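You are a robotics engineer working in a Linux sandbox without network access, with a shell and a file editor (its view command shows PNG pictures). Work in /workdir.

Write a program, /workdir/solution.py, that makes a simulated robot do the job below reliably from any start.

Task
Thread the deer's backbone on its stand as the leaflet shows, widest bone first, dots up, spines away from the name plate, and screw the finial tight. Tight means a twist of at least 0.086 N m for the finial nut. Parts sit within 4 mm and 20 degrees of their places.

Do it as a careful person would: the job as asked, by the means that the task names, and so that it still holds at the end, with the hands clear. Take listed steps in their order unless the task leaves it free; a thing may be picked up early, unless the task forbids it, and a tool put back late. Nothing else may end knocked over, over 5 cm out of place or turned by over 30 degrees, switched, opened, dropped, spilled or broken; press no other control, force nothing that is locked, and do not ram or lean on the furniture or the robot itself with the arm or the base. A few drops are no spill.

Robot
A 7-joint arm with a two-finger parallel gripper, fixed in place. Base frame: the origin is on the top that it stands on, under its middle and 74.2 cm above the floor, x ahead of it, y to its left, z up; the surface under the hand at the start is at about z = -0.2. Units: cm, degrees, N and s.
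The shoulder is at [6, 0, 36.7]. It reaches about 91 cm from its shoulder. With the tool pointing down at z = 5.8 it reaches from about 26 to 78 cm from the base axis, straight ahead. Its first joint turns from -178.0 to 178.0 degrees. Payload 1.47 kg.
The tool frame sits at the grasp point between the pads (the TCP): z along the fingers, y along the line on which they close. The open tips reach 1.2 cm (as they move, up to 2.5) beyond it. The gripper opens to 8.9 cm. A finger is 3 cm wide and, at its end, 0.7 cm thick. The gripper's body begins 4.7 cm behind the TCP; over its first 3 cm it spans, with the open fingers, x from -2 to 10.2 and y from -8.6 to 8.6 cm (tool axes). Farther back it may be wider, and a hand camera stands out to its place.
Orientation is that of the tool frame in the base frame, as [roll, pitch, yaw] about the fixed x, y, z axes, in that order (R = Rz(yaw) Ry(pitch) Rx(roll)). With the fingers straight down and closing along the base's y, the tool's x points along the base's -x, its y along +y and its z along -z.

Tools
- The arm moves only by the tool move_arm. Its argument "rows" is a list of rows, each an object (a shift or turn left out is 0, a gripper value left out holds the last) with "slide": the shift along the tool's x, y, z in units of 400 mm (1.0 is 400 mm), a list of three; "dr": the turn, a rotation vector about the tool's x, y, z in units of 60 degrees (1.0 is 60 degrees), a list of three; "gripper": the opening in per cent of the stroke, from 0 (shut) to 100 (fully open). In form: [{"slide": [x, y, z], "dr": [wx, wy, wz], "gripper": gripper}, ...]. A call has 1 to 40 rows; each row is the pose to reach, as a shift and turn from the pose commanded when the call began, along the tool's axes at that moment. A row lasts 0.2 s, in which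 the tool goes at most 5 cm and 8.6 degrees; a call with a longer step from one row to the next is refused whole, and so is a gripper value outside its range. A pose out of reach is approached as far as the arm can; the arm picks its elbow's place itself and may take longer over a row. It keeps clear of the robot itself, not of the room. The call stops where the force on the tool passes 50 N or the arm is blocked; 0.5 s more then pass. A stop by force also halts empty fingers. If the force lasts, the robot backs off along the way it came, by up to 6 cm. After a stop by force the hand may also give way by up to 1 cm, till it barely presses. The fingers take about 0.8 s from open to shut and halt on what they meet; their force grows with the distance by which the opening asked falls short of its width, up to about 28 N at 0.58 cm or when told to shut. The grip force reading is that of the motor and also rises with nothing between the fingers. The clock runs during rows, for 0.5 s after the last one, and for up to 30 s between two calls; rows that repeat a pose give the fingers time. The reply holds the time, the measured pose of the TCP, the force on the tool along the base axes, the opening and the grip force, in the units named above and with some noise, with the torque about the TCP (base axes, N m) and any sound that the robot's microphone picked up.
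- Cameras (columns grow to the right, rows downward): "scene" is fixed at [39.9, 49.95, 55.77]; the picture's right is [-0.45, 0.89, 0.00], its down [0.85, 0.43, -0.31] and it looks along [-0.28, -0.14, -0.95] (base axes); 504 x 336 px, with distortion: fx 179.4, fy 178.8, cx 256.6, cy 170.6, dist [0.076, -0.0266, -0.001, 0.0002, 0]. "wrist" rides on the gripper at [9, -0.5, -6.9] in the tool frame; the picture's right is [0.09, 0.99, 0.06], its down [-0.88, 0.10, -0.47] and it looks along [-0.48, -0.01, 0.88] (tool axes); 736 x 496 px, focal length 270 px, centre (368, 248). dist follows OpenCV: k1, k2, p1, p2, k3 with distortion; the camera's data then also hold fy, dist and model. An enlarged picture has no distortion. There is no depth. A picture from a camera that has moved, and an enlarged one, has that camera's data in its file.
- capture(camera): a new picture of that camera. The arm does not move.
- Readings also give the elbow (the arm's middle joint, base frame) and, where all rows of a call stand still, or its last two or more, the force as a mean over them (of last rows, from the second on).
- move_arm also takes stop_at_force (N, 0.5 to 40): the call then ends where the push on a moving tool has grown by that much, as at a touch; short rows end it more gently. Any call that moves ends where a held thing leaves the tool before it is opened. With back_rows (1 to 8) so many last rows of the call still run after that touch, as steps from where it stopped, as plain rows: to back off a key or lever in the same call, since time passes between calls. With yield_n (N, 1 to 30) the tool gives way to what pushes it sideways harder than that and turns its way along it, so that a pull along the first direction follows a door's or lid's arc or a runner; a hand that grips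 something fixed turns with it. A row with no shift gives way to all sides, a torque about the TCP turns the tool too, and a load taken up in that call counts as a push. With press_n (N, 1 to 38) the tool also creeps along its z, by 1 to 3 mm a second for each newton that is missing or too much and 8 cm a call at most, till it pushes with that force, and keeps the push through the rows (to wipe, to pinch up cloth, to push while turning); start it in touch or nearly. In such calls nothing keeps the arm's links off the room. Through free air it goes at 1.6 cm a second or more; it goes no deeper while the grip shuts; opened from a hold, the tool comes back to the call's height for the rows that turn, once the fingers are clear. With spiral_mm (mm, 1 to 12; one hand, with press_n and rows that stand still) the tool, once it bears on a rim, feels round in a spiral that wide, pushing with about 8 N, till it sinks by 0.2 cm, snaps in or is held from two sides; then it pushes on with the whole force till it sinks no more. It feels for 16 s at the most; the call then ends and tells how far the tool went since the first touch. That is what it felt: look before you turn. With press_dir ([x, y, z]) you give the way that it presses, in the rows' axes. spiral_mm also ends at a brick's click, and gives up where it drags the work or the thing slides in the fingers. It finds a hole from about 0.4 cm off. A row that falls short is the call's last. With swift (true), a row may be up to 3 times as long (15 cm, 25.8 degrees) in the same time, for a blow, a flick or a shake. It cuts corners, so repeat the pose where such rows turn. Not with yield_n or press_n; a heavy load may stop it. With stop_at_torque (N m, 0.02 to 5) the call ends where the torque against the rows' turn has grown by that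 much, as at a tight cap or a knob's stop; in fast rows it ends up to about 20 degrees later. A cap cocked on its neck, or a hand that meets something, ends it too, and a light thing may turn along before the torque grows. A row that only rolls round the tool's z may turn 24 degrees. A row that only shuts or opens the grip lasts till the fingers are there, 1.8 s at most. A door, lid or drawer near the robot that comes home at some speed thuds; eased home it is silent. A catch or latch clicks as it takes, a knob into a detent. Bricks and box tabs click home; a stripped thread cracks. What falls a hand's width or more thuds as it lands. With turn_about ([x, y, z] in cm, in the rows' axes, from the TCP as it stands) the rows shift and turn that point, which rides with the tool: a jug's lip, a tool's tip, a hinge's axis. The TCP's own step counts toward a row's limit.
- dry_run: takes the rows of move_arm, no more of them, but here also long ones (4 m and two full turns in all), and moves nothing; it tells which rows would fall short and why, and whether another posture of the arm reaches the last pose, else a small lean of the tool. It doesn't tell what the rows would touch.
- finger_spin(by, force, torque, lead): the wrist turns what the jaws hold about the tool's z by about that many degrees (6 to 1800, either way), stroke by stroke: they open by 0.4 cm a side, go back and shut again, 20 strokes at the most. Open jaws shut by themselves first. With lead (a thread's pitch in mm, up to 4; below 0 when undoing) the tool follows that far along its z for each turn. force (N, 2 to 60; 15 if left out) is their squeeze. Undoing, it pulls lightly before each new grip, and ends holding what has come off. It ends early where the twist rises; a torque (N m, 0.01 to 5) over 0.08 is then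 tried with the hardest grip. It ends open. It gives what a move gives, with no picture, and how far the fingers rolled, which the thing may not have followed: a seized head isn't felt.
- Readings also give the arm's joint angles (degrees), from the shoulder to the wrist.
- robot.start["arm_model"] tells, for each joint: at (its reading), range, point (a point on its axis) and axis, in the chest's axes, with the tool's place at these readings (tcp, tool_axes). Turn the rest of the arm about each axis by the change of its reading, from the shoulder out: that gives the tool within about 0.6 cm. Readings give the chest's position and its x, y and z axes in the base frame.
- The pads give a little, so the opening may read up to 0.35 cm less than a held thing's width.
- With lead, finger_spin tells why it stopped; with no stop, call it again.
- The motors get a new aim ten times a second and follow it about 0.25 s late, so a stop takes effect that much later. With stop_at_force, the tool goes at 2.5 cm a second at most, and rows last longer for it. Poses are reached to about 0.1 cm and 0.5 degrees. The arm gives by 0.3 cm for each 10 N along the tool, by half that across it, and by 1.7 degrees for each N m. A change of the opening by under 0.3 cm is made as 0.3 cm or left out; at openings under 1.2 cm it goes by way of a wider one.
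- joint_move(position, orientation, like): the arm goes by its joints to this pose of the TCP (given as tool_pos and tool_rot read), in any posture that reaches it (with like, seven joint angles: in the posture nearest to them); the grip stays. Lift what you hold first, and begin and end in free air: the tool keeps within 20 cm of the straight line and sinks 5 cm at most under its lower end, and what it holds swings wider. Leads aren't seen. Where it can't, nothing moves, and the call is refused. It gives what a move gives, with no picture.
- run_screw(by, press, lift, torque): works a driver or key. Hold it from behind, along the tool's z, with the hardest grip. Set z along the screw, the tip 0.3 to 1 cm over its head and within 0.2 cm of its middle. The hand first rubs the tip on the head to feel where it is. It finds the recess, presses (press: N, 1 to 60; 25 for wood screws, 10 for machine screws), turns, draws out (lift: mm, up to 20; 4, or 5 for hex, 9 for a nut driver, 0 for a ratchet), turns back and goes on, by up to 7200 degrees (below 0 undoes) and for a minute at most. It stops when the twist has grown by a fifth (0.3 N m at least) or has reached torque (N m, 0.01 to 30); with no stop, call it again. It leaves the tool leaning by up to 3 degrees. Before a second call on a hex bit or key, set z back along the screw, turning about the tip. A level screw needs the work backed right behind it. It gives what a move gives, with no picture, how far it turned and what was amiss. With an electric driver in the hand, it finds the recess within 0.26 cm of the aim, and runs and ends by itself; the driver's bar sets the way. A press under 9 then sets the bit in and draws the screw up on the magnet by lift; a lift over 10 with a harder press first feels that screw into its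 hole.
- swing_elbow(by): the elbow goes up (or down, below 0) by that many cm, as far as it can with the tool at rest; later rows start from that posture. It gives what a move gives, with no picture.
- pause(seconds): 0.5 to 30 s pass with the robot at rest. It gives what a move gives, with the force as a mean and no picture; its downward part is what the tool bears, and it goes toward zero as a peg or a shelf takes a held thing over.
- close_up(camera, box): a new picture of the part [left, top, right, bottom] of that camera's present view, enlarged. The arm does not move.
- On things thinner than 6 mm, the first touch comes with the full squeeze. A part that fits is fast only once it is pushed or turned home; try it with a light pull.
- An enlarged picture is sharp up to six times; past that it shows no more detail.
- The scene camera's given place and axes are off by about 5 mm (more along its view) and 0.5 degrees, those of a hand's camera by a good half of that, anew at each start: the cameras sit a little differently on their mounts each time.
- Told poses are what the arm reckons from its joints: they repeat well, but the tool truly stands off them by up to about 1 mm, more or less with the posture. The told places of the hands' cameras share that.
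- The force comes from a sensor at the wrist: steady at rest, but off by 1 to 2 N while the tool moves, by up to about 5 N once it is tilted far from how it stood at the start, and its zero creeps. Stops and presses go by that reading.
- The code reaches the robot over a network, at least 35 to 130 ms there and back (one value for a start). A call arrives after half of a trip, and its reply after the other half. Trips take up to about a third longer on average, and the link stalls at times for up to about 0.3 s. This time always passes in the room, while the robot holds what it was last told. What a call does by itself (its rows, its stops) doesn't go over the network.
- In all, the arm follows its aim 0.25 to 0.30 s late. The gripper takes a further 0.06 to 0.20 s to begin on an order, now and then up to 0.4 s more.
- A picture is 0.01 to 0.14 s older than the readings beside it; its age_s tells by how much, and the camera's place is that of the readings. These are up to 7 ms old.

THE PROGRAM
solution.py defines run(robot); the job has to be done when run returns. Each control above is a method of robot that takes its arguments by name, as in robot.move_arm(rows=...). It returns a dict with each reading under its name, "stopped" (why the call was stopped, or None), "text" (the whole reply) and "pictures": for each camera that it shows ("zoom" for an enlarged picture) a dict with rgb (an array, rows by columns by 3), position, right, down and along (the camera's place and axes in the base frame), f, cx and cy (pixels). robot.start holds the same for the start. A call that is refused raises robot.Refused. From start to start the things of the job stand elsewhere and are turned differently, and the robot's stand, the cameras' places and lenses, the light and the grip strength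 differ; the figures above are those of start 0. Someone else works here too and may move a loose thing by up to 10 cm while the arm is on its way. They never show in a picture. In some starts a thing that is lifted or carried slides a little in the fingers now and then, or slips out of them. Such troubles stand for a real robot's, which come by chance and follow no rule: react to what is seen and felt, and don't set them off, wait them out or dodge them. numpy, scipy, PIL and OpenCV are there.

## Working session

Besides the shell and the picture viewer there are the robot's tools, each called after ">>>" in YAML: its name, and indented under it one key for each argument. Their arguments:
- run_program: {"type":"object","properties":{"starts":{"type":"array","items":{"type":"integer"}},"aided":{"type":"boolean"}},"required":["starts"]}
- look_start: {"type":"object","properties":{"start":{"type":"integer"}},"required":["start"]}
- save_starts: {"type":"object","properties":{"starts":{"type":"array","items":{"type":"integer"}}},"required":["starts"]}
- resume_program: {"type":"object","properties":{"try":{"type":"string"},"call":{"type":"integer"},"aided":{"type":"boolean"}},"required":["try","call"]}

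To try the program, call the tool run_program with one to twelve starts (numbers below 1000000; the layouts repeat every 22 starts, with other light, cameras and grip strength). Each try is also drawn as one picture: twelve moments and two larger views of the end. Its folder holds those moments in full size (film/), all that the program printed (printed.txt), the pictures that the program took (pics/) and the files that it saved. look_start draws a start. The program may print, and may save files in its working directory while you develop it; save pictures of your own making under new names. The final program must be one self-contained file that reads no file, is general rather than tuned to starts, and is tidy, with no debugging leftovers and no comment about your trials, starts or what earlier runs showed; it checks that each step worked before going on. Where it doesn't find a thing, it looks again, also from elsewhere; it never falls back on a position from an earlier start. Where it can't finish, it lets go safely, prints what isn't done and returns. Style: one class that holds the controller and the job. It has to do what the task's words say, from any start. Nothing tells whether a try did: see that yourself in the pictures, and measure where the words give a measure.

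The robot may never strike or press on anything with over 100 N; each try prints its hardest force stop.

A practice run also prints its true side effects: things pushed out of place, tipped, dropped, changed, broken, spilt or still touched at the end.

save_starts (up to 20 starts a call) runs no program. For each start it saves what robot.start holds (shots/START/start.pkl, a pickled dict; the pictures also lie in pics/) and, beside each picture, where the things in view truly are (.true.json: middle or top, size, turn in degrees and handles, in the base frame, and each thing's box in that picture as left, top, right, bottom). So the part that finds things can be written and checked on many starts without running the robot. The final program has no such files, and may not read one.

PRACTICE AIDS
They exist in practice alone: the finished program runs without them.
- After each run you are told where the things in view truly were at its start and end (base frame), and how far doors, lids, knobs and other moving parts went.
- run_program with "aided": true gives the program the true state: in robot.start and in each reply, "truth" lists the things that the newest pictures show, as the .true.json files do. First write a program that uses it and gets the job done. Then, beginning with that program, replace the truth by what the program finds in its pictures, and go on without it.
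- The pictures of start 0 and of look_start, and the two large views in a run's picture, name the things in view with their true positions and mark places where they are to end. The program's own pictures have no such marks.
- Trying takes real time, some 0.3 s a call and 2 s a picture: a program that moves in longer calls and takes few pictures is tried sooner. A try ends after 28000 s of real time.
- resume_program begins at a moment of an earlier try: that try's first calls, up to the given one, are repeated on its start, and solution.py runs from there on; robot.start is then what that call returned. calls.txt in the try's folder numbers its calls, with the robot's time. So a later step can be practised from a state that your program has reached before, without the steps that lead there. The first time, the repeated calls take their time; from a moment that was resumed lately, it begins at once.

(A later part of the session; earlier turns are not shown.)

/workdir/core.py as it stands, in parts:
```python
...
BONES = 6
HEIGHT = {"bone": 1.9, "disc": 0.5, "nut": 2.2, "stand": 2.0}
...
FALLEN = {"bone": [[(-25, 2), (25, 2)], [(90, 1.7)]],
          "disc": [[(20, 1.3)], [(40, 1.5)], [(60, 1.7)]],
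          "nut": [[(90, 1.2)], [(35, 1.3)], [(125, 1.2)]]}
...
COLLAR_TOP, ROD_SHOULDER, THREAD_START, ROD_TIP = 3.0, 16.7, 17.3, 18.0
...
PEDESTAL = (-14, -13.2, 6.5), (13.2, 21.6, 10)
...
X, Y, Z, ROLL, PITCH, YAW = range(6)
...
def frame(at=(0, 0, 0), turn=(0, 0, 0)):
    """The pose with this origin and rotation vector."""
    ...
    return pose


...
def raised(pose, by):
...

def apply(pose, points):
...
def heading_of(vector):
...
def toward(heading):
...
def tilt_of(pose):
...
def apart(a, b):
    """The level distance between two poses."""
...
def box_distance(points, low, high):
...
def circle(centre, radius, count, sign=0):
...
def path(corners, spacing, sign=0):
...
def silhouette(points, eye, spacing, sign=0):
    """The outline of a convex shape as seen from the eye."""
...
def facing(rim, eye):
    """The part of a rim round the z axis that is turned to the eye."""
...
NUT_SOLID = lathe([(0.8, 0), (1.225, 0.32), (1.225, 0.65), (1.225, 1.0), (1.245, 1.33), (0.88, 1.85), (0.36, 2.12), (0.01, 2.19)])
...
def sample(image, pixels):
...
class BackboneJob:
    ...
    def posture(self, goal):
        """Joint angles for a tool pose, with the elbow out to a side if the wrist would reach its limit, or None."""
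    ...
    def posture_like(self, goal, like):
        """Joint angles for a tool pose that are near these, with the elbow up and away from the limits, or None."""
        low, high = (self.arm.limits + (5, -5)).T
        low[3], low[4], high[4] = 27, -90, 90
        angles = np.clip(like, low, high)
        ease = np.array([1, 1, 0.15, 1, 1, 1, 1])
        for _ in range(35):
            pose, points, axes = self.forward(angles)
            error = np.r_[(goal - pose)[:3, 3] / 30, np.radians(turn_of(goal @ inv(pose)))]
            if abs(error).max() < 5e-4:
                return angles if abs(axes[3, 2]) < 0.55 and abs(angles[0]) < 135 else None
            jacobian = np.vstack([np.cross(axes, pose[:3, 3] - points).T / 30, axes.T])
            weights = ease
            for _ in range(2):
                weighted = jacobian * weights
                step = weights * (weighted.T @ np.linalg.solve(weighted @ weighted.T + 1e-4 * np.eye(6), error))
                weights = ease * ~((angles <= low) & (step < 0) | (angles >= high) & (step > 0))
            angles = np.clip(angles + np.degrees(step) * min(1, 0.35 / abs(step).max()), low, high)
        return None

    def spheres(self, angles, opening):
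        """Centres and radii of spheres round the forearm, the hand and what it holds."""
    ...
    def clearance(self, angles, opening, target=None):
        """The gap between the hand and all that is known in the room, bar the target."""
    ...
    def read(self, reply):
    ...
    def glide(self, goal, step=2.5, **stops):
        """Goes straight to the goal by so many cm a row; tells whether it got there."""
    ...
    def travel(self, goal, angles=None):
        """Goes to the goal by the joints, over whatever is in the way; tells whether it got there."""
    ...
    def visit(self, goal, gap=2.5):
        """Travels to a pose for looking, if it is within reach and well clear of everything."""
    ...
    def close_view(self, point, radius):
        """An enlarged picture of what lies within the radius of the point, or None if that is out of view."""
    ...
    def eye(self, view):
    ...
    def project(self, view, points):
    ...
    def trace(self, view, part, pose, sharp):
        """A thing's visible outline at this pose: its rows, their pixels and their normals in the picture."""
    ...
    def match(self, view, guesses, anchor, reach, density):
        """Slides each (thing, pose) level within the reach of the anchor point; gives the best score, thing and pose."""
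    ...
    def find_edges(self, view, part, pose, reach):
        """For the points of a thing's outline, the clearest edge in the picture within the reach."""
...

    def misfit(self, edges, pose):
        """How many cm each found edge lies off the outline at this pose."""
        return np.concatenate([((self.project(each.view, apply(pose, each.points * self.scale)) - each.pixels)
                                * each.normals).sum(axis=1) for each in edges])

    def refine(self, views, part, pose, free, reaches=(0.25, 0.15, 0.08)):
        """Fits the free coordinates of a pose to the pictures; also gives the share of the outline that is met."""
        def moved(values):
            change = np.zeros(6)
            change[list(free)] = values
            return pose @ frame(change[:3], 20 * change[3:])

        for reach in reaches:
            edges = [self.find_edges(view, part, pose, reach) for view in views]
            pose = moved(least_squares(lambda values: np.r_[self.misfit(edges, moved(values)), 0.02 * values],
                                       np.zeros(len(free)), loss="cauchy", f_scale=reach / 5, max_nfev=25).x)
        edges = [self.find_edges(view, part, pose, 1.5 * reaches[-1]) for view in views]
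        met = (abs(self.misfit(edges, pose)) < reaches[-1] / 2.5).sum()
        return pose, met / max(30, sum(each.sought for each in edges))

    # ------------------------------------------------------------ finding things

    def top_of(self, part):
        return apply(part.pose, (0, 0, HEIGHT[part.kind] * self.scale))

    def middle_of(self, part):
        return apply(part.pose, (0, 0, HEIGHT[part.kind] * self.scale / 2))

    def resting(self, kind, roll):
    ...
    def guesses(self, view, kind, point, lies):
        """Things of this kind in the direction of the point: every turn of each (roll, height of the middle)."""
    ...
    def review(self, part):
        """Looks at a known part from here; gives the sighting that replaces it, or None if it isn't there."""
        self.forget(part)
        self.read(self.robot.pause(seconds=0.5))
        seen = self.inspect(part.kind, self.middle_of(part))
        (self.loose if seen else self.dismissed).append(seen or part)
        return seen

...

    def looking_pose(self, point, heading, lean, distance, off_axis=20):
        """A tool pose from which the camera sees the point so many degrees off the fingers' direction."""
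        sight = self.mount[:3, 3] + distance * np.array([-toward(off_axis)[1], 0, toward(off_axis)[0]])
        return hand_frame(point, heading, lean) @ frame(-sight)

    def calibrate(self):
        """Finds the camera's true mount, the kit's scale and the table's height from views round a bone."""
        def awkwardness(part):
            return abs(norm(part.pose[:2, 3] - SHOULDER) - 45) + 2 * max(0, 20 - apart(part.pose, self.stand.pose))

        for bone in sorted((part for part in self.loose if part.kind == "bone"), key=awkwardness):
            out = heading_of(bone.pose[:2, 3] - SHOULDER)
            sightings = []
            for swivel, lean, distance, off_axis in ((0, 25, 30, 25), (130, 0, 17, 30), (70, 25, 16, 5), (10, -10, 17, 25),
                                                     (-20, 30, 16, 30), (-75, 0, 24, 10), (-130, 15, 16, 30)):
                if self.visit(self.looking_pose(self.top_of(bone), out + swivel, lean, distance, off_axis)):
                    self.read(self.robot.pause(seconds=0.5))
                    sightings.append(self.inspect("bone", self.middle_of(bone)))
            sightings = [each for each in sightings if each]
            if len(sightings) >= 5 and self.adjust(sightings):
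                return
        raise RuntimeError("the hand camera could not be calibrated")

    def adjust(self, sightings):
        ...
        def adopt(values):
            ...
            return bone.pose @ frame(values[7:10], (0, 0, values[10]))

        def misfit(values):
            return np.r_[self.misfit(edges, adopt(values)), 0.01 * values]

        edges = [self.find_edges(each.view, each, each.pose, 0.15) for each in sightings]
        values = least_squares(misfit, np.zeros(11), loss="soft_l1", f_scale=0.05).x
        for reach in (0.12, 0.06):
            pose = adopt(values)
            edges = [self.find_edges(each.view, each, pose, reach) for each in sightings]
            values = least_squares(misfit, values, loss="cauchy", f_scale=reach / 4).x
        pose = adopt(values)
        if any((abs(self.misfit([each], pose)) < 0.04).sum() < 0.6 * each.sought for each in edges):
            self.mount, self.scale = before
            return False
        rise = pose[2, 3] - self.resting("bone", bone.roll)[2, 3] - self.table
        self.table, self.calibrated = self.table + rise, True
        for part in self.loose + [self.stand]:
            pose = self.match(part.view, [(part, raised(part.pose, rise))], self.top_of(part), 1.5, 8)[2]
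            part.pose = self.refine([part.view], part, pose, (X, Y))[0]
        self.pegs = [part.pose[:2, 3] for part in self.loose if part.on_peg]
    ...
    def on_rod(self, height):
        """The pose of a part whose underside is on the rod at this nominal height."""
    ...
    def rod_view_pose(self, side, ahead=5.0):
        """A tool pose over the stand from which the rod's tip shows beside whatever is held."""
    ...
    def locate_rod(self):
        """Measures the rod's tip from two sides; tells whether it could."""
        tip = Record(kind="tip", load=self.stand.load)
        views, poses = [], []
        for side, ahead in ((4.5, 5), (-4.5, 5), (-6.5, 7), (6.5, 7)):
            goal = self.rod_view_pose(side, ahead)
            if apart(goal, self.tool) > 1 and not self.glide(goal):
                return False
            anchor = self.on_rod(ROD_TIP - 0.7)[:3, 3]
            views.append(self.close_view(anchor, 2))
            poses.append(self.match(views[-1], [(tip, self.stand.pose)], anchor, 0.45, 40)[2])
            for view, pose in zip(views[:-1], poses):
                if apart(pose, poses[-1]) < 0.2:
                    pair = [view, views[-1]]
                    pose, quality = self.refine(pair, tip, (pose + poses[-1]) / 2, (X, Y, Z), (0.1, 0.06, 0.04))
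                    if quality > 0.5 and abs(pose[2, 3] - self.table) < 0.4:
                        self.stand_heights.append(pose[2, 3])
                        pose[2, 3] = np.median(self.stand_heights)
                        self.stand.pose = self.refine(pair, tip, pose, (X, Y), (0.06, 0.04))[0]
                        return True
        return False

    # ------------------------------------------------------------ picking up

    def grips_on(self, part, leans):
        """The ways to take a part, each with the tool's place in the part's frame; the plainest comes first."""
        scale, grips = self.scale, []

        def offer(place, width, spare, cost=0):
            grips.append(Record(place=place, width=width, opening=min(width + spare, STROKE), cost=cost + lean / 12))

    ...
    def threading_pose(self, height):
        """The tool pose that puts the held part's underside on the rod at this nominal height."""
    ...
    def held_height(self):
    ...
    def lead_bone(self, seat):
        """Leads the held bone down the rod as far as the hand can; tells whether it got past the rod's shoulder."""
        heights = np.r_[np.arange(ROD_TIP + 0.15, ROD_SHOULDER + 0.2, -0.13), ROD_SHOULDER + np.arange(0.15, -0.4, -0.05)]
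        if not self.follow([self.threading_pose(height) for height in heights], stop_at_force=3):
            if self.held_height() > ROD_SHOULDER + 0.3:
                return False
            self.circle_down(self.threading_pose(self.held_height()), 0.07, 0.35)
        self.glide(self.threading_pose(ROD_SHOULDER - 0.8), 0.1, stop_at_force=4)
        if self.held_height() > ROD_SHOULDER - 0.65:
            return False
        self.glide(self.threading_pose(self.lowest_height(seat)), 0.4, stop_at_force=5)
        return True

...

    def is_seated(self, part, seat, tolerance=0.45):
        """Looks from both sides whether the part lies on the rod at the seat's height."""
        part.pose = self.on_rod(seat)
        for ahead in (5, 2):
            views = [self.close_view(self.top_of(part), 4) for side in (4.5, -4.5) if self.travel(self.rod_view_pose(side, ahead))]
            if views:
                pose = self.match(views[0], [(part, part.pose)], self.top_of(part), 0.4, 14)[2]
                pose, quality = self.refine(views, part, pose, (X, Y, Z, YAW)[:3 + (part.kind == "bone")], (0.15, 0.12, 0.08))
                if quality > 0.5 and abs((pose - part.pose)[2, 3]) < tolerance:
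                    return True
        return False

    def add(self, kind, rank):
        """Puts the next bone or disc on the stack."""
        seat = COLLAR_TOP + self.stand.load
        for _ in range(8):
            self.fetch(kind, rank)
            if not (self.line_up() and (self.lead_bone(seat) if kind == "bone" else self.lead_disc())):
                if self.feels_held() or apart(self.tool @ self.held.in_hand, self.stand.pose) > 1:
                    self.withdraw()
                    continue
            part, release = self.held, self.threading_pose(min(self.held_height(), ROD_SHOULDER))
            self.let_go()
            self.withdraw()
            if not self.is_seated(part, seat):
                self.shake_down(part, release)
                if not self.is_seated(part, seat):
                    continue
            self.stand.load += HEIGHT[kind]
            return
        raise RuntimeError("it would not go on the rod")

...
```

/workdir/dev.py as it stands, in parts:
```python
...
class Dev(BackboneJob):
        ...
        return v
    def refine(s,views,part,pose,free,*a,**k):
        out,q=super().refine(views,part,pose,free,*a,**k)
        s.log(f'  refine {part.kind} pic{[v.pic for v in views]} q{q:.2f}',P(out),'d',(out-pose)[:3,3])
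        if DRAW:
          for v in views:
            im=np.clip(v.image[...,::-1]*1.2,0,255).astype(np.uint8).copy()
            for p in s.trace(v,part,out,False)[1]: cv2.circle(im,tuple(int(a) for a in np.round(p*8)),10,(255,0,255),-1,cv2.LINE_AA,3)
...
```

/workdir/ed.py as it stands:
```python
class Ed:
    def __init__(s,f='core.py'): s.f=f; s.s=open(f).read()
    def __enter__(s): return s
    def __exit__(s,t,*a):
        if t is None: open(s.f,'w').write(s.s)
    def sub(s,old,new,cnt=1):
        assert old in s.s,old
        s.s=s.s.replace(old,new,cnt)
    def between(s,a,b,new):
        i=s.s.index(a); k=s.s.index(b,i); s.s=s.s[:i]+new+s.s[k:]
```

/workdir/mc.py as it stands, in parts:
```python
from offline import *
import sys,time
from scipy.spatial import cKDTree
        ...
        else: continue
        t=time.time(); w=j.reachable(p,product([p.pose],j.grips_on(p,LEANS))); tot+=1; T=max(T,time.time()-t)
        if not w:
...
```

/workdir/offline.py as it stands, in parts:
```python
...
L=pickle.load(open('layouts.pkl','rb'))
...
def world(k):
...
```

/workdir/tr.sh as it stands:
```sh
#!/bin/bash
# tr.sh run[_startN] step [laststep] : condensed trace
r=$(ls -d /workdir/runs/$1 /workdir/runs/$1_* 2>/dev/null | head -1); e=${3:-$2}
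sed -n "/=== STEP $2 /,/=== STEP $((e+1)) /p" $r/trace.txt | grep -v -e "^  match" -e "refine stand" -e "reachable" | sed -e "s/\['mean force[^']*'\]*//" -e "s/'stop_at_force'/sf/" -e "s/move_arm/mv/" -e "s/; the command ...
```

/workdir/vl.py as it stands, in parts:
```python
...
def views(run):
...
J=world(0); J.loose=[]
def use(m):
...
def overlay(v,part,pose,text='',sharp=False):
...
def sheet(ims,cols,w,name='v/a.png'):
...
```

```bash
cd /workdir && cat > /tmp/e.py <<'EOF'
from ed import Ed
with Ed() as e:
    e.between('''        tip = Record(kind="tip", load=self.stand.load)
        views, poses''','''    # ------------------------------------------------------------ picking up''','''        tip, sightings = Record(kind="tip", load=self.stand.load), []
        anchor = self.on_rod(ROD_TIP - 0.7)[:3, 3]
        for side, ahead in ((4.5, 5), (-4.5, 5), (-5.5, 6.5), (5.5, 6.5)):
            goal = self.rod_view_pose(side, ahead)
            if apart(goal, self.tool) > 1 and not self.glide(goal):
                return False
            view = self.close_view(anchor, 2)
            pose = self.match(view, [(tip, self.stand.pose)], anchor, 0.45, 40)[2]
            pose, quality = self.refine([view], tip, pose, (X, Y), (0.1, 0.06, 0.04))
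            ray = self.eye(view) - anchor
            if quality > 0.45:
                sightings.append(Record(side=side, foot=pose[:3, 3], ray=ray / ray[2]))
                if any(self.cross(other, sightings[-1]) for other in sightings if other.side * side < 0):
                    return True
        return False

    def cross(self, first, second):
        """Puts the stand where two lines of sight to its rod meet; tells whether they do."""
        gap, spread = second.foot - first.foot, second.ray - first.ray
        rise = -gap @ spread / (spread @ spread)
        if norm(gap + rise * spread) > 0.2 or abs(first.foot[2] + rise - self.table) > 0.5:
            return False
        self.stand_heights.append(first.foot[2] + rise)
        rise = np.median(self.stand_heights) - first.foot[2]
        self.stand.pose[:3, 3] = (first.foot + second.foot + rise * (first.ray + second.ray)) / 2
        return True

''')
    e.between('''    def is_seated(self''','''    def add(self''','''    def is_seated(self, part, seat):
        """Looks from one side after another whether the part lies on the rod at the seat's height."""
        part.pose, votes = self.on_rod(seat), []
        for side, ahead in ((4.5, 5), (-4.5, 5), (-4.5, 2), (4.5, 2)):
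            if sum(votes) < 2 and self.travel(self.rod_view_pose(side, ahead)):
                votes.append(self.shows_on_stack(self.close_view(self.top_of(part), 4), part))
        return sum(votes) >= 2

    def shows_on_stack(self, view, part):
        """Whether the part's outline is at its pose in the picture, round a dark face for felt and a pale one for bone."""
        pose = self.match(view, [(part, part.pose)], self.top_of(part), 0.4, 14)[2]
        pose, quality = self.refine([view], part, pose, (X, Y, YAW)[:2 + (part.kind == "bone")], (0.15, 0.12, 0.08))
        face = apply(pose, circle((0, 0, HEIGHT[part.kind]), 1.05, 24)[None, :, :3] * self.scale)
        pale = np.median(sample(view.image, self.project(view, face))) > 0.6 * np.percentile(view.image.mean(axis=2), 99)
        return quality > 0.55 and apart(pose, part.pose) < 0.35 and (part.kind == "nut" or pale == (part.kind == "bone"))

''')
    e.sub('''        self.glide(self.threading_pose(ROD_SHOULDER - 0.8), 0.1, stop_at_force=4)
        if self.held_height() > ROD_SHOULDER - 0.65:
            return False
''','''        went = self.glide(self.threading_pose(ROD_SHOULDER - 0.8), 0.1, stop_at_force=4)
        if not went and self.held_height() > ROD_SHOULDER - 0.55:
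            return False
''')
    e.sub("min(1, 0.35 / abs(step).max())","0.35 / max(0.35, abs(step).max())")
    e.sub('''    def looking_pose(self, point, heading, lean, distance, off_axis=20):
        """A tool pose from which the camera sees the point so many degrees off the fingers' direction."""
        sight = self.mount[:3, 3] + distance * np.array([-toward(off_axis)[1], 0, toward(off_axis)[0]])
''','''    def looking_pose(self, point, heading, lean, distance, off_axis=20, aside=0):
        """A tool pose from which the camera sees the point so many degrees off the fingers' direction."""
        sight = self.mount[:3, 3] + (-distance * toward(off_axis)[1], aside, distance * toward(off_axis)[0])
''')
    e.between('''            for swivel, lean, distance, off_axis in ((0, 25''','''                    self.read(self.robot.pause(seconds=0.5))
                    sightings''','''            for swivel, *sight in ((0, 25, 30, 25), (130, 0, 17, 30), (70, 25, 16, 5), (10, -10, 17, 25, 7),
                                   (10, -10, 17, 25, -7), (-20, 30, 16, 30), (-75, 0, 24, 10), (-130, 15, 16, 30)):
                if self.visit(self.looking_pose(self.top_of(bone), out + swivel, *sight)):
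''')
EOF
python3 /tmp/e.py && grep -n "self.refine(" core.py | cut -c1-150; cat > t8.py <<'EOF'
from vl import *
import re,sys
order=[each for rank in range(BONES) for each in (("disc", 0), ("bone", rank))][1:] + [("nut", 0)]
res=[]
for run in sys.argv[1:]:
  for d in sorted(glob.glob(f'runs/{run}*')):
    V=views(os.path.basename(d)); L=open(d+'/trace.txt').read().split('\n'); step=0
    for i,l in enumerate(L):
        if l.startswith('=== STEP'): step=int(l.split()[2])
        if l.startswith('< is_seated True'):
            m=re.search(r'refine (\w+) pic\[(\d+), (\d+)\] q([\d.]+)',L[i-1])
            if not m: continue
            for k in (2,3):
                v=use(V[int(m[k])]); kind,rank=order[step-2]; seat=COLLAR_TOP+J.stand.load
                p=Record(kind=kind,rank=rank,pose=J.on_rod(seat)); n=Record(kind=order[step-1][0],rank=order[step-1][1],pose=J.on_rod(seat+HEIGHT[kind]))
                face = apply(p.pose, circle((0, 0, HEIGHT[kind]), 1.05, 24)[None, :, :3] * J.scale)
                res.append((kind=='bone',J.shows_on_stack(v,p),J.shows_on_stack(v,n),np.median(sample(v.image, J.project(v, face)))/np.percentile(v.image.mean(axis=2), 99)))
R=np.array(res)
for b in(1,0): r=R[R[:,0]==b]; print(b,len(r),r[:,1].mean(),r[:,2].mean(),np.percentile(r[:,3],[0,5,50,95,100]))
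EOF
python3 t8.py 022 023; time python3 mc.py move 12
```

```text
647:                part.pose, part.quality = self.refine([view], part, pose, free, reaches)
885:            part.pose = self.refine([part.view], part, pose, (X, Y))[0]
954:            pose, quality = self.refine([view], tip, pose, (X, Y), (0.1, 0.06, 0.04))
1104:        fits = [self.refine([view], part, last, free, (0.15, 0.08, 0.05))]
1107:            fits.append(self.refine([view], part, slid, free, (0.25, 0.15, 0.08, 0.05)))
1249:        pose, quality = self.refine([view], part, pose, (X, Y, YAW)[:2 + (part.kind == "bone")], (0.15, 0.12, 0.08))
1 200 1.0 0.0 [0.67 0.84 0.91 0.99 1.03]
0 170 1.0 0.0 [0.26 0.27 0.31 0.36 0.38]
0 r1@13,18 R19 | r1@10,13 R14
2 r4@89,-16 R85 | r4@92,-24 R90
3 r1@14,-10 R13
13 r2@11,4 R6
16 r4@83,-33 R84
19 r1@15,12 R15
8 240 max time 0.9
real	0m29.044s
user	0m29.174s
sys	0m0.056s
```

```bash
cd /workdir && cat > /tmp/e.py <<'EOF'
from ed import Ed
with Ed() as e:
    e.between('''    def misfit(self''','''    # ------------------------------------------------------------ finding things''','''    def misfit(self, edges, pose):
        """How many cm each found edge lies off the outline at this pose."""
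        return ((self.project(edges.view, apply(pose, edges.points * self.scale)) - edges.pixels) * edges.normals).sum(axis=1)

    def refine(self, view, part, pose, free, reaches=(0.25, 0.15, 0.08)):
        """Fits the free coordinates of a pose to the picture; also gives the share of the outline that is met."""
        def moved(values):
            change = np.zeros(6)
            change[list(free)] = values
            return pose @ frame(change[:3], 20 * change[3:])

        for reach in reaches:
            edges = self.find_edges(view, part, pose, reach)
            pose = moved(least_squares(lambda values: np.r_[self.misfit(edges, moved(values)), 0.02 * values],
                                       np.zeros(len(free)), loss="cauchy", f_scale=reach / 5, max_nfev=25).x)
        edges = self.find_edges(view, part, pose, 1.5 * reaches[-1])
        return pose, (abs(self.misfit(edges, pose)) < reaches[-1] / 2.5).sum() / max(30, edges.sought)

''')
    e.sub("self.refine([view],","self.refine(view,",9)
    e.sub("self.refine([part.view],","self.refine(part.view,")
    e.sub('''            return np.r_[self.misfit(edges, adopt(values)), 0.01 * values]''','''            pose = adopt(values)
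            return np.concatenate([self.misfit(each, pose) for each in edges] + [0.01 * values])''')
    e.sub("self.misfit([each], pose)","self.misfit(each, pose)")
with Ed('dev.py') as e:
    e.sub('''    def refine(s,views,part,pose,free,*a,**k):
        out,q=super().refine(views,part,pose,free,*a,**k)''','''    def refine(s,view,part,pose,free,*a,**k):
        out,q=super().refine(view,part,pose,free,*a,**k); views=[view]''')
EOF
python3 /tmp/e.py; ls runs/023_start19 | head -50; cat runs/023_start19/printed.txt; W=150 ./tr.sh 023_start19 4 | head -50
```

```text
calls.txt
film
film.png
map.png
o003_bone.jpg
o004_bone.jpg
o005_bone.jpg
o006_bone.jpg
o007_bone.jpg
o008_bone.jpg
o009_bone.jpg
o010_bone.jpg
o011_stand.jpg
o012_disc.jpg
o013_disc.jpg
o014_disc.jpg
o015_disc.jpg
o016_disc.jpg
o017_disc.jpg
o018_nut.jpg
o020_bone.jpg
o021_bone.jpg
o022_bone.jpg
o023_bone.jpg
o024_disc.jpg
o025_disc.jpg
o026_disc.jpg
o027_disc.jpg
o028_disc.jpg
o030_bone.jpg
o031_bone.jpg
o032_bone.jpg
o033_bone.jpg
o034_bone.jpg
o035_bone.jpg
o036_bone.jpg
o037_bone.jpg
o038_bone.jpg
o039_bone.jpg
o040_bone.jpg
o041_stand.jpg
o042_bone.jpg
o043_stand.jpg
o044_tip.jpg
o045_tip.jpg
o046_bone.jpg
o047_bone.jpg
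o048_bone.jpg
o049_bone.jpg
o050_disc.jpg
{12: ['stand'], 13: ['low']}
Stopped at bone 2: it could not be picked up. Not put on: bone 2, a felt disc, bone 3, a felt disc, bone 4, a felt disc, bone 5, a felt disc, bone 6, the finial.
real 809 s
=== STEP 4 after call 116
> add bone 1
> fetch bone 1
> pick bone1 [20.71 12.83 -0.78] yaw 133.2 [24]
   #117 t138.5 mv 2  [51.81, -2.41, 23.87] F [0.0, 0.2, 0.2] Tz 0.0 w 4.04 0.1  
   #118 t141.3 joint_move   [20.72, 12.85, 8.39] F [0.3, 0.2, 0.3] Tz -0.01 w 4.04 0.0 q [ 94   9 -49 161  10  40 171]  
> review bone1 [20.71 12.83 -0.78] yaw 133.2
   #119 t142.4 pause  {'seconds': 0.5} [20.77, 12.89, 8.4] F [0.2, 0.2, 0.2] Tz 0.0 w 4.04 0.1  
  refine bone pic[59] q0.92 [20.78 12.81 -0.8 ] yaw 133.2 d [ 0.07 -0.02 -0.01]
< inspect bone1 [20.77 12.81 -0.78] yaw 133.2 (0.9s)
< review bone1 [20.77 12.81 -0.78] yaw 133.2 (1.7s)
> lift bone1 [20.77 12.81 -0.78] yaw 133.2 
   #121 t143.8 mv 2  [20.83, 12.85, 5.89] F [0.4, 0.0, 0.3] Tz -0.02 w 4.04 0.1  
   #122 t146.0 mv 8 {sf: 5} [20.8, 12.89, 3.35] F [0.2, 0.1, 0.4] Tz -0.01 w 4.04 0.2  
   #123 t147.7 mv 2  [20.79, 12.88, 3.35] F [0.1, 0.1, 0.4] Tz 0.0 w 0.0 21.3  
   #124 t149.2 mv 2  [20.79, 12.88, 3.34] F [0.3, -0.1, 0.5] Tz -0.02 w 3.87 0.1  
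   #125 t150.6 mv 4  [20.79, 12.79, 8.35] F [0.3, 0.4, 0.2] Tz 0.0 w 3.87 0.1  
< lift False (6.0s)
< pick False (10.9s)
> pick bone1 [20.77 12.81 -0.78] yaw 133.2 [25]
   #126 t152.1 mv 2  [20.81, 12.8, 8.34] F [0.3, 0.4, 0.1] Tz 0.0 w 3.87 0.0  
   #127 t153.8 joint_move   [20.74, 12.76, 8.26] F [0.1, 0.1, 0.2] Tz 0.0 w 3.87 0.1 q [134  10 -86 168  22  32 163]  
> review bone1 [20.77 12.81 -0.78] yaw 133.2
   #128 t154.8 pause  {'seconds': 0.5} [20.72, 12.77, 8.26] F [0.0, 0.1, 0.2] Tz 0.0 w 3.87 0.1  
  refine bone pic[60] q0.00 [21.2  15.11 -0.98] yaw -30.6 d [ 0.18  0.09 -0.2 ]
  refine bone pic[60] q0.00 [21.09 14.83 -0.41] yaw -36.9 tilt 11.2 d [ 0.07 -0.19  0.37]
  refine bone pic[60] q0.00 [18.65 13.82  0.36] yaw 67.4 tilt 27.3 d [-0.1   0.06  0.07]
  refine bone pic[60] q0.00 [19.99 13.14  3.08] yaw -92.9 tilt 94.3 d [-0.49 -0.46  2.25]
< inspect None (1.5s)
< review None (2.1s)
< pick False (4.5s)
   #130 t157.2 mv 2  [20.72, 12.77, 8.25] F [0.2, 0.2, 0.2] Tz 0.0 w 8.88 0.0  
   #131 t158.7 mv 4  [20.67, 12.77, 14.03] F [0.2, 0.0, 0.1] Tz -0.01 w 8.88 0.1  
> survey  [20.72 12.77]
   #132 t162.2 joint_move   [17.97, 18.36, 14.42] F [0.0, -0.1, 0.1] Tz -0.02 w 8.88 0.0 q [ 88   0 -54 155  29  60  29]  
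   #133 t165.4 joint_move   [34.53, 16.49, 35.01] F [0.1, -0.1, -0.2] Tz 0.0 w 8.88 0.1 q [ 18 -32  -1 145  21  66 -91]  
spot pic 61 [('bone', [32.0, -9.0]), ('bone', [38.0, 10.0]), ('bone', [26.0, 25.0]), ('bone', [13.0, 19.0]), ('bone', [-1.0, 44.0]), ('bone', [-11.0, 
  refine bone pic[62] q0.87 [13.17 18.93 -0.93] yaw 118.5 d [-0.04  0.01 -0.15]
< inspect bone1 [13.24 18.94 -0.78] yaw 118.5 (1.4s)
  refine bone pic[63] q0.09 [-0.66 42.39  1.43] yaw 58.7 d [ 1.98 -1.05  2.21]
  refine bone pic[63] q0.13 [-0.72 42.51  1.81] yaw 46.0 tilt 8.5 d [ 1.92 -0.94  2.59]
  refine bone pic[63] q0.15 [ 3.59 40.16  4.98] yaw 45.0 tilt 27.0 d [ 3.82 -2.3   4.68]
  refine bone pic[63] q0.09 [-2.28 43.17  1.27] yaw 49.8 tilt 77.1 d [ 0.72 -0.34  0.44]
< inspect None (1.5s)
  refine bone pic[64] q0.10 [-8.22 33.9   2.32] yaw 47.5 d [ 2.95 -0.82  3.1 ]
  refine bone pic[64] q0.12 [-14.58  35.75  -3.69] yaw 54.1 tilt 17.8 d [-3.42  1.03 -2.9 ]
  refine bone pic[64] q0.12 [-11.41  33.03  -1.32] yaw -129.9 tilt 22.5 d [-1.61  0.58 -1.61]
  refine bone pic[64] q0.11 [-12.49  34.51   0.48] yaw 136.3 tilt 91.4 d [-0.33 -0.05 -0.35]
< inspect None (1.9s)
  refine bone pic[65] q0.09 [-4.5  36.81  2.66] yaw 53.2 d [ 3.39 -1.28  3.44]
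```

```bash
cd /workdir && sed -i 's/j.grips_on(p,LEANS)/j.grips_on(p,eval(os.environ.get("LE","LEANS")))/; s/^import sys,time/import sys,time,os/' mc.py && (python3 mc.py move 40 > /tmp/a.txt & LE="LEANS+(50,58)" python3 mc.py move 40 > /tmp/b.txt; wait; cat /tmp/a.txt /tmp/b.txt)
```

```text
0 r1@13,18 R19 | r1@10,13 R14 | r1@12,19 R20
1 r4@12,-14 R15 | r4@15,-11 R14 | r4@14,-13 R15 | r4@13,-6 R9 | r4@14,-9 R12
2 r4@91,-13 R86 | r4@89,-23 R86
4 r4@11,16 R17 | r4@14,21 R23 | r4@8,15 R15 | r4@8,15 R15
6 r1@37,77 R83
7 r5@14,14 R16
9 r4@48,77 R87 | r4@52,74 R87
10 r4@16,-0 R10 | r4@10,7 R8 | r4@15,11 R14
11 r5@13,-13 R14 | r5@12,-12 R14
12 r5@8,-8 R9 | r5@9,-11 st-13,-11 | r5@11,-11 st-13,-9 | r5@13,-9 st-15,-7 | r5@8,-12 st-12,-11
13 r2@12,3 R7 | r2@12,-1 R6
16 r4@85,-37 R88 | r4@86,-31 R85
17 r2@11,22 R22
19 r1@13,7 R10 | r1@15,11 R14
35 800 max time 1.1
0 r1@13,18 R19 | r1@10,13 R14 | r1@12,19 R20
1 r4@12,-14 R15 | r4@15,-11 R14 | r4@14,-13 R15 | r4@13,-6 R9 | r4@14,-9 R12
2 r4@91,-13 R86 | r4@89,-23 R86
4 r4@11,16 R17 | r4@8,15 R15 | r4@8,15 R15
6 r1@37,77 R83
7 r5@14,14 R16
9 r4@48,77 R87 | r4@52,74 R87
10 r4@16,-0 R10 | r4@10,7 R8 | r4@15,11 R14
11 r5@13,-13 R14 | r5@12,-12 R14
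12 r5@8,-8 R9 | r5@9,-11 st-13,-11 | r5@11,-11 st-13,-9 | r5@13,-9 st-15,-7 | r5@8,-12 st-12,-11
13 r2@12,3 R7 | r2@12,-1 R6
16 r4@85,-37 R88 | r4@86,-31 R85
17 r2@11,22 R22
19 r1@13,7 R10 | r1@15,11 R14
34 800 max time 1.4
```

```bash
cd /workdir && cat > t10.py <<'EOF'
import glob,re,numpy as np
# where were bones moved naturally?
for d in sorted(glob.glob('runs/02[123]*')):
    L=open(d+'/trace.txt').read().split('\n'); home={}; out=[]; step=0; dropped=set()
    for l in L:
        m=re.match(r'\s+bone (\d) \[([^\]]*)\] yaw (\S+)',l)
        if m: home[int(m[1])]=np.array(m[2].split(),float)[:2]
        if l.startswith('=== STEP'): step=int(l.split()[2])
        m=re.match(r'> lift bone(\d) \[([^\]]*)\]',l) or re.match(r'< inspect bone(\d) \[([^\]]*)\]',l)
        if m and step>1 and int(m[1]) in home and int(m[1]) not in dropped:
            p=np.array(m[2].split(),float)[:2]; k=int(m[1])
            if np.linalg.norm(p-home[k])>2: out.append(f'b{k}(step{step}) {home[k].round()}->{p.round()} d{np.linalg.norm(p-home[k]):.1f} R{np.linalg.norm(home[k]-(6,0)):.0f}->{np.linalg.norm(p-(6,0)):.0f}'); dropped.add(k)
        if l.startswith('< lift True') and step%2==0: dropped.add((step-2)//2)
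    print(d[5:],*out)
EOF
python3 t10.py
```

```text
021_start0 b1(step4) [16. 19.]->[22. 16.] d7.1 R22->23
021_start1
021_start2
021_start3
021_start4
021_start5
022_start10 b2(step6) [25. 21.]->[30. 25.] d6.3 R28->35
022_start11 b3(step8) [ 39. -40.]->[ 47. -37.] d8.8 R52->56
022_start12
022_start4 b5(step12) [34. 37.]->[31. 42.] d5.7 R46->49
022_start6
022_start7
022_start8
022_start9 b0(step2) [38. 62.]->[31. 59.] d6.8 R69->64
023_start13
023_start15 b3(step8) [35. 15.]->[33. 22.] d7.4 R33->35
023_start16
023_start17
023_start18 b3(step8) [52. -1.]->[48.  6.] d8.2 R46->42
023_start19 b1(step4) [21. 13.]->[13. 19.] d9.7 R20->20
023_start20
023_start21
023_start4 b0(step2) [42. 15.]->[36. 18.] d6.8 R39->35
023_start6
```

```bash
cd /workdir && cat > /tmp/t.py <<'EOF'
from offline import *
j=world(19); j.stand.load=2.4
p=[q for q in j.loose if (q.kind,q.rank)==('bone',1)][0]; j.loose=[q for q in j.loose if (q.kind,q.rank)!=('bone',0)]
p.pose=frame((13.24,18.94,j.table),(0,0,118.5))
print(j.arm.limits.T)
for g in j.grips_on(p,(34,42,50,58,65)):
    goal=p.pose@g.place; h=heading_of(goal[:2,2])
    if abs((h-210+180)%360-180)>70: continue
    q=j.posture(goal)
    if q is None: print(round(180-tilt_of(goal)),round(h),round(g.width,1),None); continue
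    c,r=j.spheres(q,g.opening); d=box_distance(c,*PEDESTAL)-r
    hi=j.posture_like(raised(goal,5),q)
    print(round(180-tilt_of(goal)),round(h),round(g.width,1),q,'gap %.1f'%j.clearance(q,g.opening,p),'ped %.1f'%d.min(),d.argmin(),'high',None if hi is None else round(j.clearance(hi,g.opening,p),1))
EOF
python3 /tmp/t.py
```

```text
[[-175. -116. -175.   -3. -175.  -95. -175.]
 [ 175.  118.  175.  181.  175.  178.  175.]]
34 -152 0.4 [  38.    24.7   19.3  159.    16.7   28.7 -167.6] gap -3.2 ped -3.2 10 high -2.5
34 170 3.1 [  20.    22.4   25.7  161.1   44.7   25.9 -169.7] gap 0.0 ped 0.0 15 high -1.7
34 -172 3.1 [  30.5   22.6   18.7  157.4   29.1   30.9 -167.9] gap 0.8 ped 0.8 10 high -1.6
34 -152 3.1 [  41.1   23.4   13.5  153.5   15.8   35.6 -169. ] gap -0.1 ped -0.1 10 high -1.9
34 -132 3.1 [  38.7   25.4   19.9  150.9   -3.8   38.7 -165.5] gap -0.7 ped -0.7 10 high -2.4
34 -114 3.1 [  30.5   29.2   31.3  148.9  -24.5   43.6 -159.9] gap -0.8 ped -0.8 10 high -3.0
42 -152 0.4 [  35.7   29.7   17.8  152.5   13.4   38.3 -167.6] gap -2.8 ped -2.8 10 high -2.5
42 170 3.1 [  16.    27.    22.4  156.2   37.6   34.2 -169.5] gap 0.7 ped 0.7 15 high -1.4
42 -172 3.1 [  29.    27.5   15.5  151.1   25.9   40.3 -169. ] gap 1.6 ped 1.6 8 high -1.3
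42 -152 3.1 [  30.    30.2   20.   146.6    7.1   44.5 -164.3] gap 1.0 ped 1.0 10 high -1.8
42 -132 3.1 [  37.7   31.4   19.9  143.1   -4.5   48.9 -165.5] gap 0.3 ped 0.3 10 high -2.1
42 -114 3.1 [  29.6   36.5   32.8  140.8  -24.9   54.7 -158.9] gap 0.1 ped 0.1 10 high -2.7
50 -152 0.4 [  30.    36.4   20.   145.8    7.8   46.9 -164.9] gap -2.3 ped -2.3 10 high -2.4
50 170 3.1 [  13.8   32.6   19.3  150.4   32.8   42.7 -169.8] gap 1.5 ped 1.5 15 high -1.6
50 -172 3.1 [  19.2   34.7   20.1  144.7   17.3   47.7 -165. ] gap 1.7 ped 1.7 8 high -1.5
50 -152 3.1 [  31.3   36.    17.1  139.     7.6   54.  -166. ] gap 1.7 ped 1.7 8 high -1.6
50 -132 3.1 [  37.    38.1   19.9  135.1   -5.2   58.6 -165.2] gap 1.2 ped 1.2 10 high -1.9
50 -114 3.1 [  39.    40.4   25.4  133.1  -18.1   62.7 -163.7] gap 1.0 ped 1.0 10 high -2.5
58 -152 0.4 [  28.7   42.8   19.3  139.1    6.3   55.3 -164.7] gap -1.7 ped -1.7 10 high -2.2
58 170 3.1 [   7.7   39.6   20.2  144.4   26.    49.7 -167.6] gap 1.9 ped 1.9 14 high -1.8
58 -172 3.1 [  16.2   41.6   20.1  137.7   14.    56.1 -164.1] gap 1.9 ped 1.9 8 high -1.3
58 -152 3.1 [  26.3   43.6   19.9  131.4    3.5   62.8 -163.4] gap 1.4 ped 1.8 8 high -1.6
58 -132 3.1 [  41.9   44.    15.2  127.    -2.    67.9 -168. ] gap 1.8 ped 1.8 8 high -1.8
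58 -114 3.1 [  42.5   46.7   22.8  124.9  -16.    71.9 -164.8] gap 1.8 ped 1.8 10 high -2.2
65 -152 0.4 [  28.2   48.6   18.7  133.6    5.6   62.1 -164.7] gap -1.1 ped -1.1 10 high -2.0
65 170 3.1 [   4.5   45.9   20.2  138.7   22.    56.3 -166.5] gap 1.6 ped 2.1 14 high -1.9
65 -172 3.1 [  16.6   47.3   18.1  131.3   13.8   63.7 -165. ] gap 1.6 ped 2.1 8 high -1.2
65 -152 3.1 [  31.8   48.5   14.4  124.4    7.3   71.  -167.1] gap -1.2 ped 2.0 8 high -1.5
65 -132 3.1 [  40.1   50.6   16.6  119.8   -3.4   76.  -166.6] gap 1.6 ped 2.0 8 high -1.9
65 -114 3.1 [  42.7   53.3   23.1  117.6  -16.1   80.3 -164. ] gap 1.6 ped 2.0 8 high -2.1
```

```bash
cd /workdir && cat > /tmp/t.py <<'EOF'
from vl import *
V=views('023_start13')
L=open('keep/023_start13/trace.txt').read()
import re
pics=sorted({int(m) for m in re.findall(r'refine nut pic\[(\d+)',L)}); print(pics)
ims=[]
for k in pics[:4]+[165,166,167,170,176,180,181]:
    im=cv2.imread(V[k]['file']); cv2.putText(im,str(k),(10,30),0,1,(0,255,255),2); ims.append(im)
sheet(ims,4,400)
EOF
python3 /tmp/t.py
```

```text
[11, 155, 162, 163, 164, 165, 166, 167, 168, 169, 170, 171, 172, 173, 174, 175, 176, 180, 181]
```

View /workdir/v/a.png

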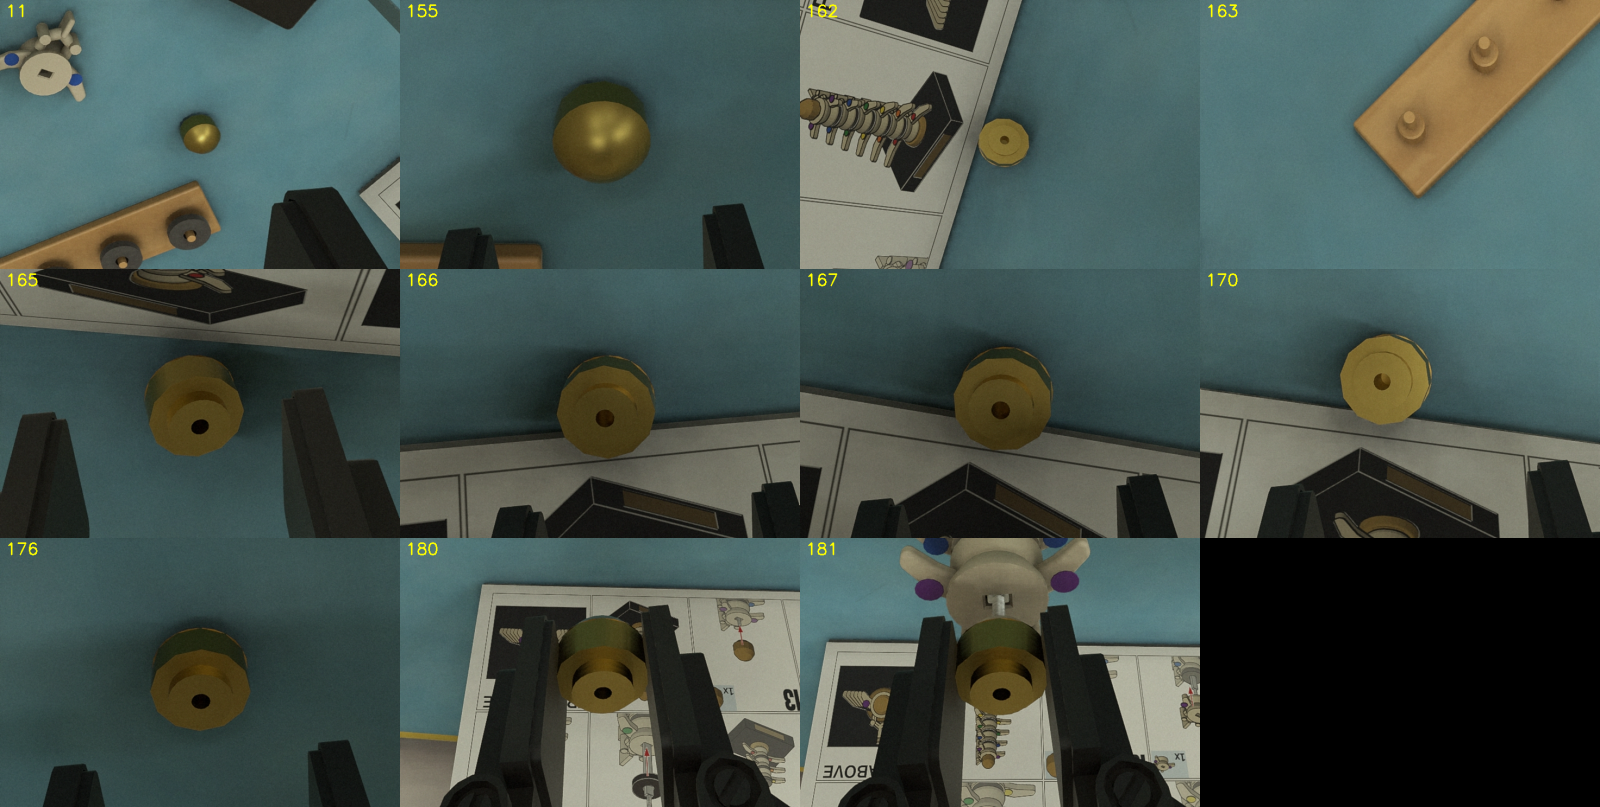

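```bash
cd /workdir && cat > /tmp/e.py <<'EOF'
from ed import Ed
with Ed() as e:
    e.sub('''"nut": [[(90, 1.2)], [(35, 1.3)], [(125, 1.2)]]}''','''"nut": [[(180, 1.1)], [(90, 1.2)], [(35, 1.3)], [(135, 1.2)]]}''')
    e.sub('''BASE_SOLID = np''','''NUT_UNDERSIDE = np.vstack([circle((0, 0, 0), 0.235, 30, -1), circle((0, 0, 0), 0.8, 16)])
BASE_SOLID = np''')
    e.sub('''        return np.vstack([silhouette(NUT_SOLID, eye, 0.12), facing(circle((0, 0, 1.33), 1.245, 64), eye)])
''','''        rim = circle((0, 0, 1.33), 1.245, 64) if eye[2] > 0 else circle((0, 0, 0.32), 1.225, 64)
        return np.vstack([silhouette(NUT_SOLID, eye, 0.12), facing(rim, eye)] + [NUT_UNDERSIDE] * int(eye[2] < -0.3 * norm(eye)))
''')
EOF
python3 /tmp/e.py; cat > t11.py <<'EOF'
from vl import *
import re,sys
def tryall(v,point):
    out=[]
    for lies,free in [([(0,1.1)],(X,Y,Z))]+[(l,(X,Y,Z,ROLL,PITCH)) for l in ([(0,1.1)],*FALLEN['nut'])]:
        _,part,pose=J.match(v,J.guesses(v,'nut',point,lies),point,1.8,12)
        pose,q=J.refine(v,part,pose,free,(0.25,0.25,0.15,0.08)); out.append((q,pose,part))
    return out
ims=[]
for run,last in (('023_start13',176),('021_start0',999),('021_start3',999),('022_start10',999),('022_start4',999),('023_start16',999),('023_start20',999)):
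    V=views(run); L=open(f'runs/{run}/trace.txt').read().split('\n')
    for i,l in enumerate(L):
        m=re.match(r'< inspect nut0 \[([^\]]*)\]',l)
        if not m: continue
        k=int(re.findall(r'pic\[?(\d+)',' '.join(L[i-3:i]))[-1])
        if k>last: continue
        v=use(V[k]); r=tryall(v,np.r_[np.array(m[1].split(),float)[:2],J.table+1.05])
        print(run,k,' '.join('%.2f/%3.0f'%(q,tilt_of(p)) for q,p,_ in r))
        q,p,part=max(r,key=lambda x:x[0])
        if run=='023_start13': ims.append(overlay(v,part,p,f'{k} {q:.2f} {tilt_of(p):.0f}'))
sheet(ims[2:14],4,400)
EOF
python3 t11.py
```

```text
023_start13 11 0.92/  0 0.90/  1 0.58/180 0.50/ 87 0.66/ 43 0.58/136
023_start13 155 0.96/  0 0.93/  0 0.74/177 0.65/ 89 0.86/ 41 0.62/143
023_start13 162 0.59/  0 0.93/ 20 0.64/157 0.62/ 87 0.90/ 26 0.44/134
023_start13 165 0.52/  0 0.70/  8 0.63/170 0.57/ 87 0.89/ 29 0.62/130
023_start13 166 0.56/  0 0.70/  9 0.60/170 0.65/ 91 0.72/ 30 0.73/140
023_start13 167 0.49/  0 0.58/ 12 0.59/170 0.64/ 81 0.78/ 26 0.58/138
023_start13 168 0.51/  0 0.55/ 10 0.50/173 0.53/ 88 0.90/ 24 0.53/134
023_start13 169 0.67/  0 0.79/ 25 0.72/170 0.55/ 86 0.94/ 29 0.43/127
023_start13 170 0.59/  0 0.66/  7 0.56/175 0.61/ 91 0.87/ 29 0.68/147
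023_start13 171 0.69/  0 0.80/  9 0.65/174 0.59/ 91 0.93/ 29 0.55/130
023_start13 172 0.64/  0 0.66/ 11 0.66/167 0.50/ 83 0.86/ 28 0.46/132
023_start13 173 0.70/  0 0.75/  5 0.74/173 0.51/ 89 0.94/ 29 0.53/129
023_start13 174 0.70/  0 0.80/  4 0.75/173 0.50/ 88 0.94/ 29 0.53/132
023_start13 175 0.51/  0 0.59/ 14 0.56/175 0.55/ 91 0.88/ 25 0.65/136
023_start13 176 0.79/  0 0.85/  1 0.72/179 0.67/ 86 0.77/ 40 0.67/140
021_start0 15 0.92/  0 0.92/  1 0.68/177 0.72/ 82 0.85/ 36 0.63/147
021_start0 163 0.94/  0 0.94/  1 0.73/177 0.66/ 87 0.85/ 39 0.64/143
021_start3 18 0.91/  0 0.93/  0 0.73/177 0.56/ 86 0.84/ 28 0.61/135
021_start3 130 0.93/  0 0.94/  0 0.73/177 0.67/ 80 0.74/ 35 0.68/144
022_start10 12 0.97/  0 0.98/  0 0.49/179 0.62/ 88 0.61/ 34 0.56/132
022_start10 169 0.91/  0 0.93/  1 0.70/177 0.61/ 91 0.76/ 35 0.65/151
022_start4 19 0.94/  0 0.94/  1 0.78/176 0.46/ 91 0.75/ 40 0.58/137
022_start4 152 0.38/  0 0.33/  6 0.37/164 0.62/ 91 0.44/ 41 0.27/144
023_start16 20 0.89/  0 0.87/  1 0.75/176 0.42/ 90 0.89/  1 0.46/139
023_start20 33 0.93/  0 0.96/  1 0.55/180 0.57/ 93 0.56/ 36 0.51/134
023_start20 150 0.94/  0 0.95/  0 0.75/177 0.57/ 78 0.85/ 37 0.73/147
023_start20 157 0.96/  0 0.93/  0 0.77/177 0.64/ 80 0.85/ 38 0.57/143
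023_start20 158 0.97/  0 0.97/  0 0.76/178 0.68/ 74 0.72/ 37 0.67/144
```

View /workdir/v/a.png

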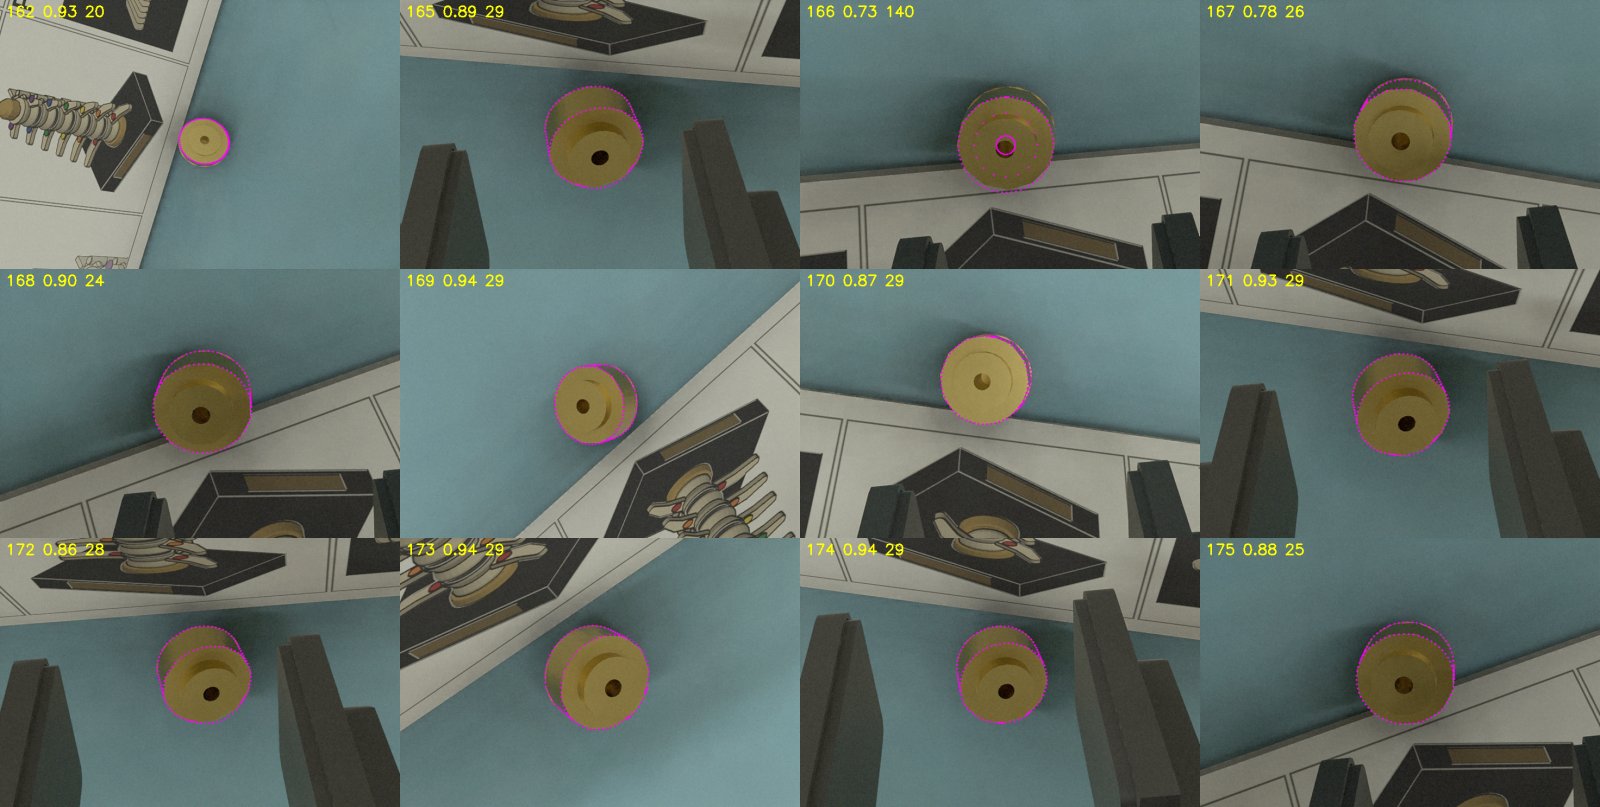

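```bash
cd /workdir && cat > /tmp/t.py <<'EOF'
from vl import *
import re,sys
ims=[]
run='023_start13'
V=views(run); L=open(f'runs/{run}/trace.txt').read().split('\n')
for i,l in enumerate(L):
    m=re.match(r'< inspect nut0 \[([^\]]*)\]',l)
    if not m: continue
    k=int(re.findall(r'pic\[?(\d+)',' '.join(L[i-3:i]))[-1])
    if k not in(165,166,168,169,170,176): continue
    v=use(V[k]); point=np.r_[np.array(m[1].split(),float)[:2],J.table+1.05]
    _,part,pose=J.match(v,J.guesses(v,'nut',point,[(180,1.1),(157,1.1)]),point,1.8,12)
    pose,q=J.refine(v,part,pose,(X,Y,Z,ROLL,PITCH),(0.25,0.25,0.15,0.08))
    im=overlay(v,part,pose); c=J.project(v,apply(pose,(0,0,.8))).astype(int); im=im[max(0,c[1]-124):c[1]+124,c[0]-184:c[0]+184].copy()
    cv2.putText(im,f'{k} {q:.2f} {tilt_of(pose):.0f}',(5,20),0,.6,(0,255,255),1); ims.append(im)
sheet(ims,3,500)
EOF
python3 /tmp/t.py
```

```text
(no output)
```

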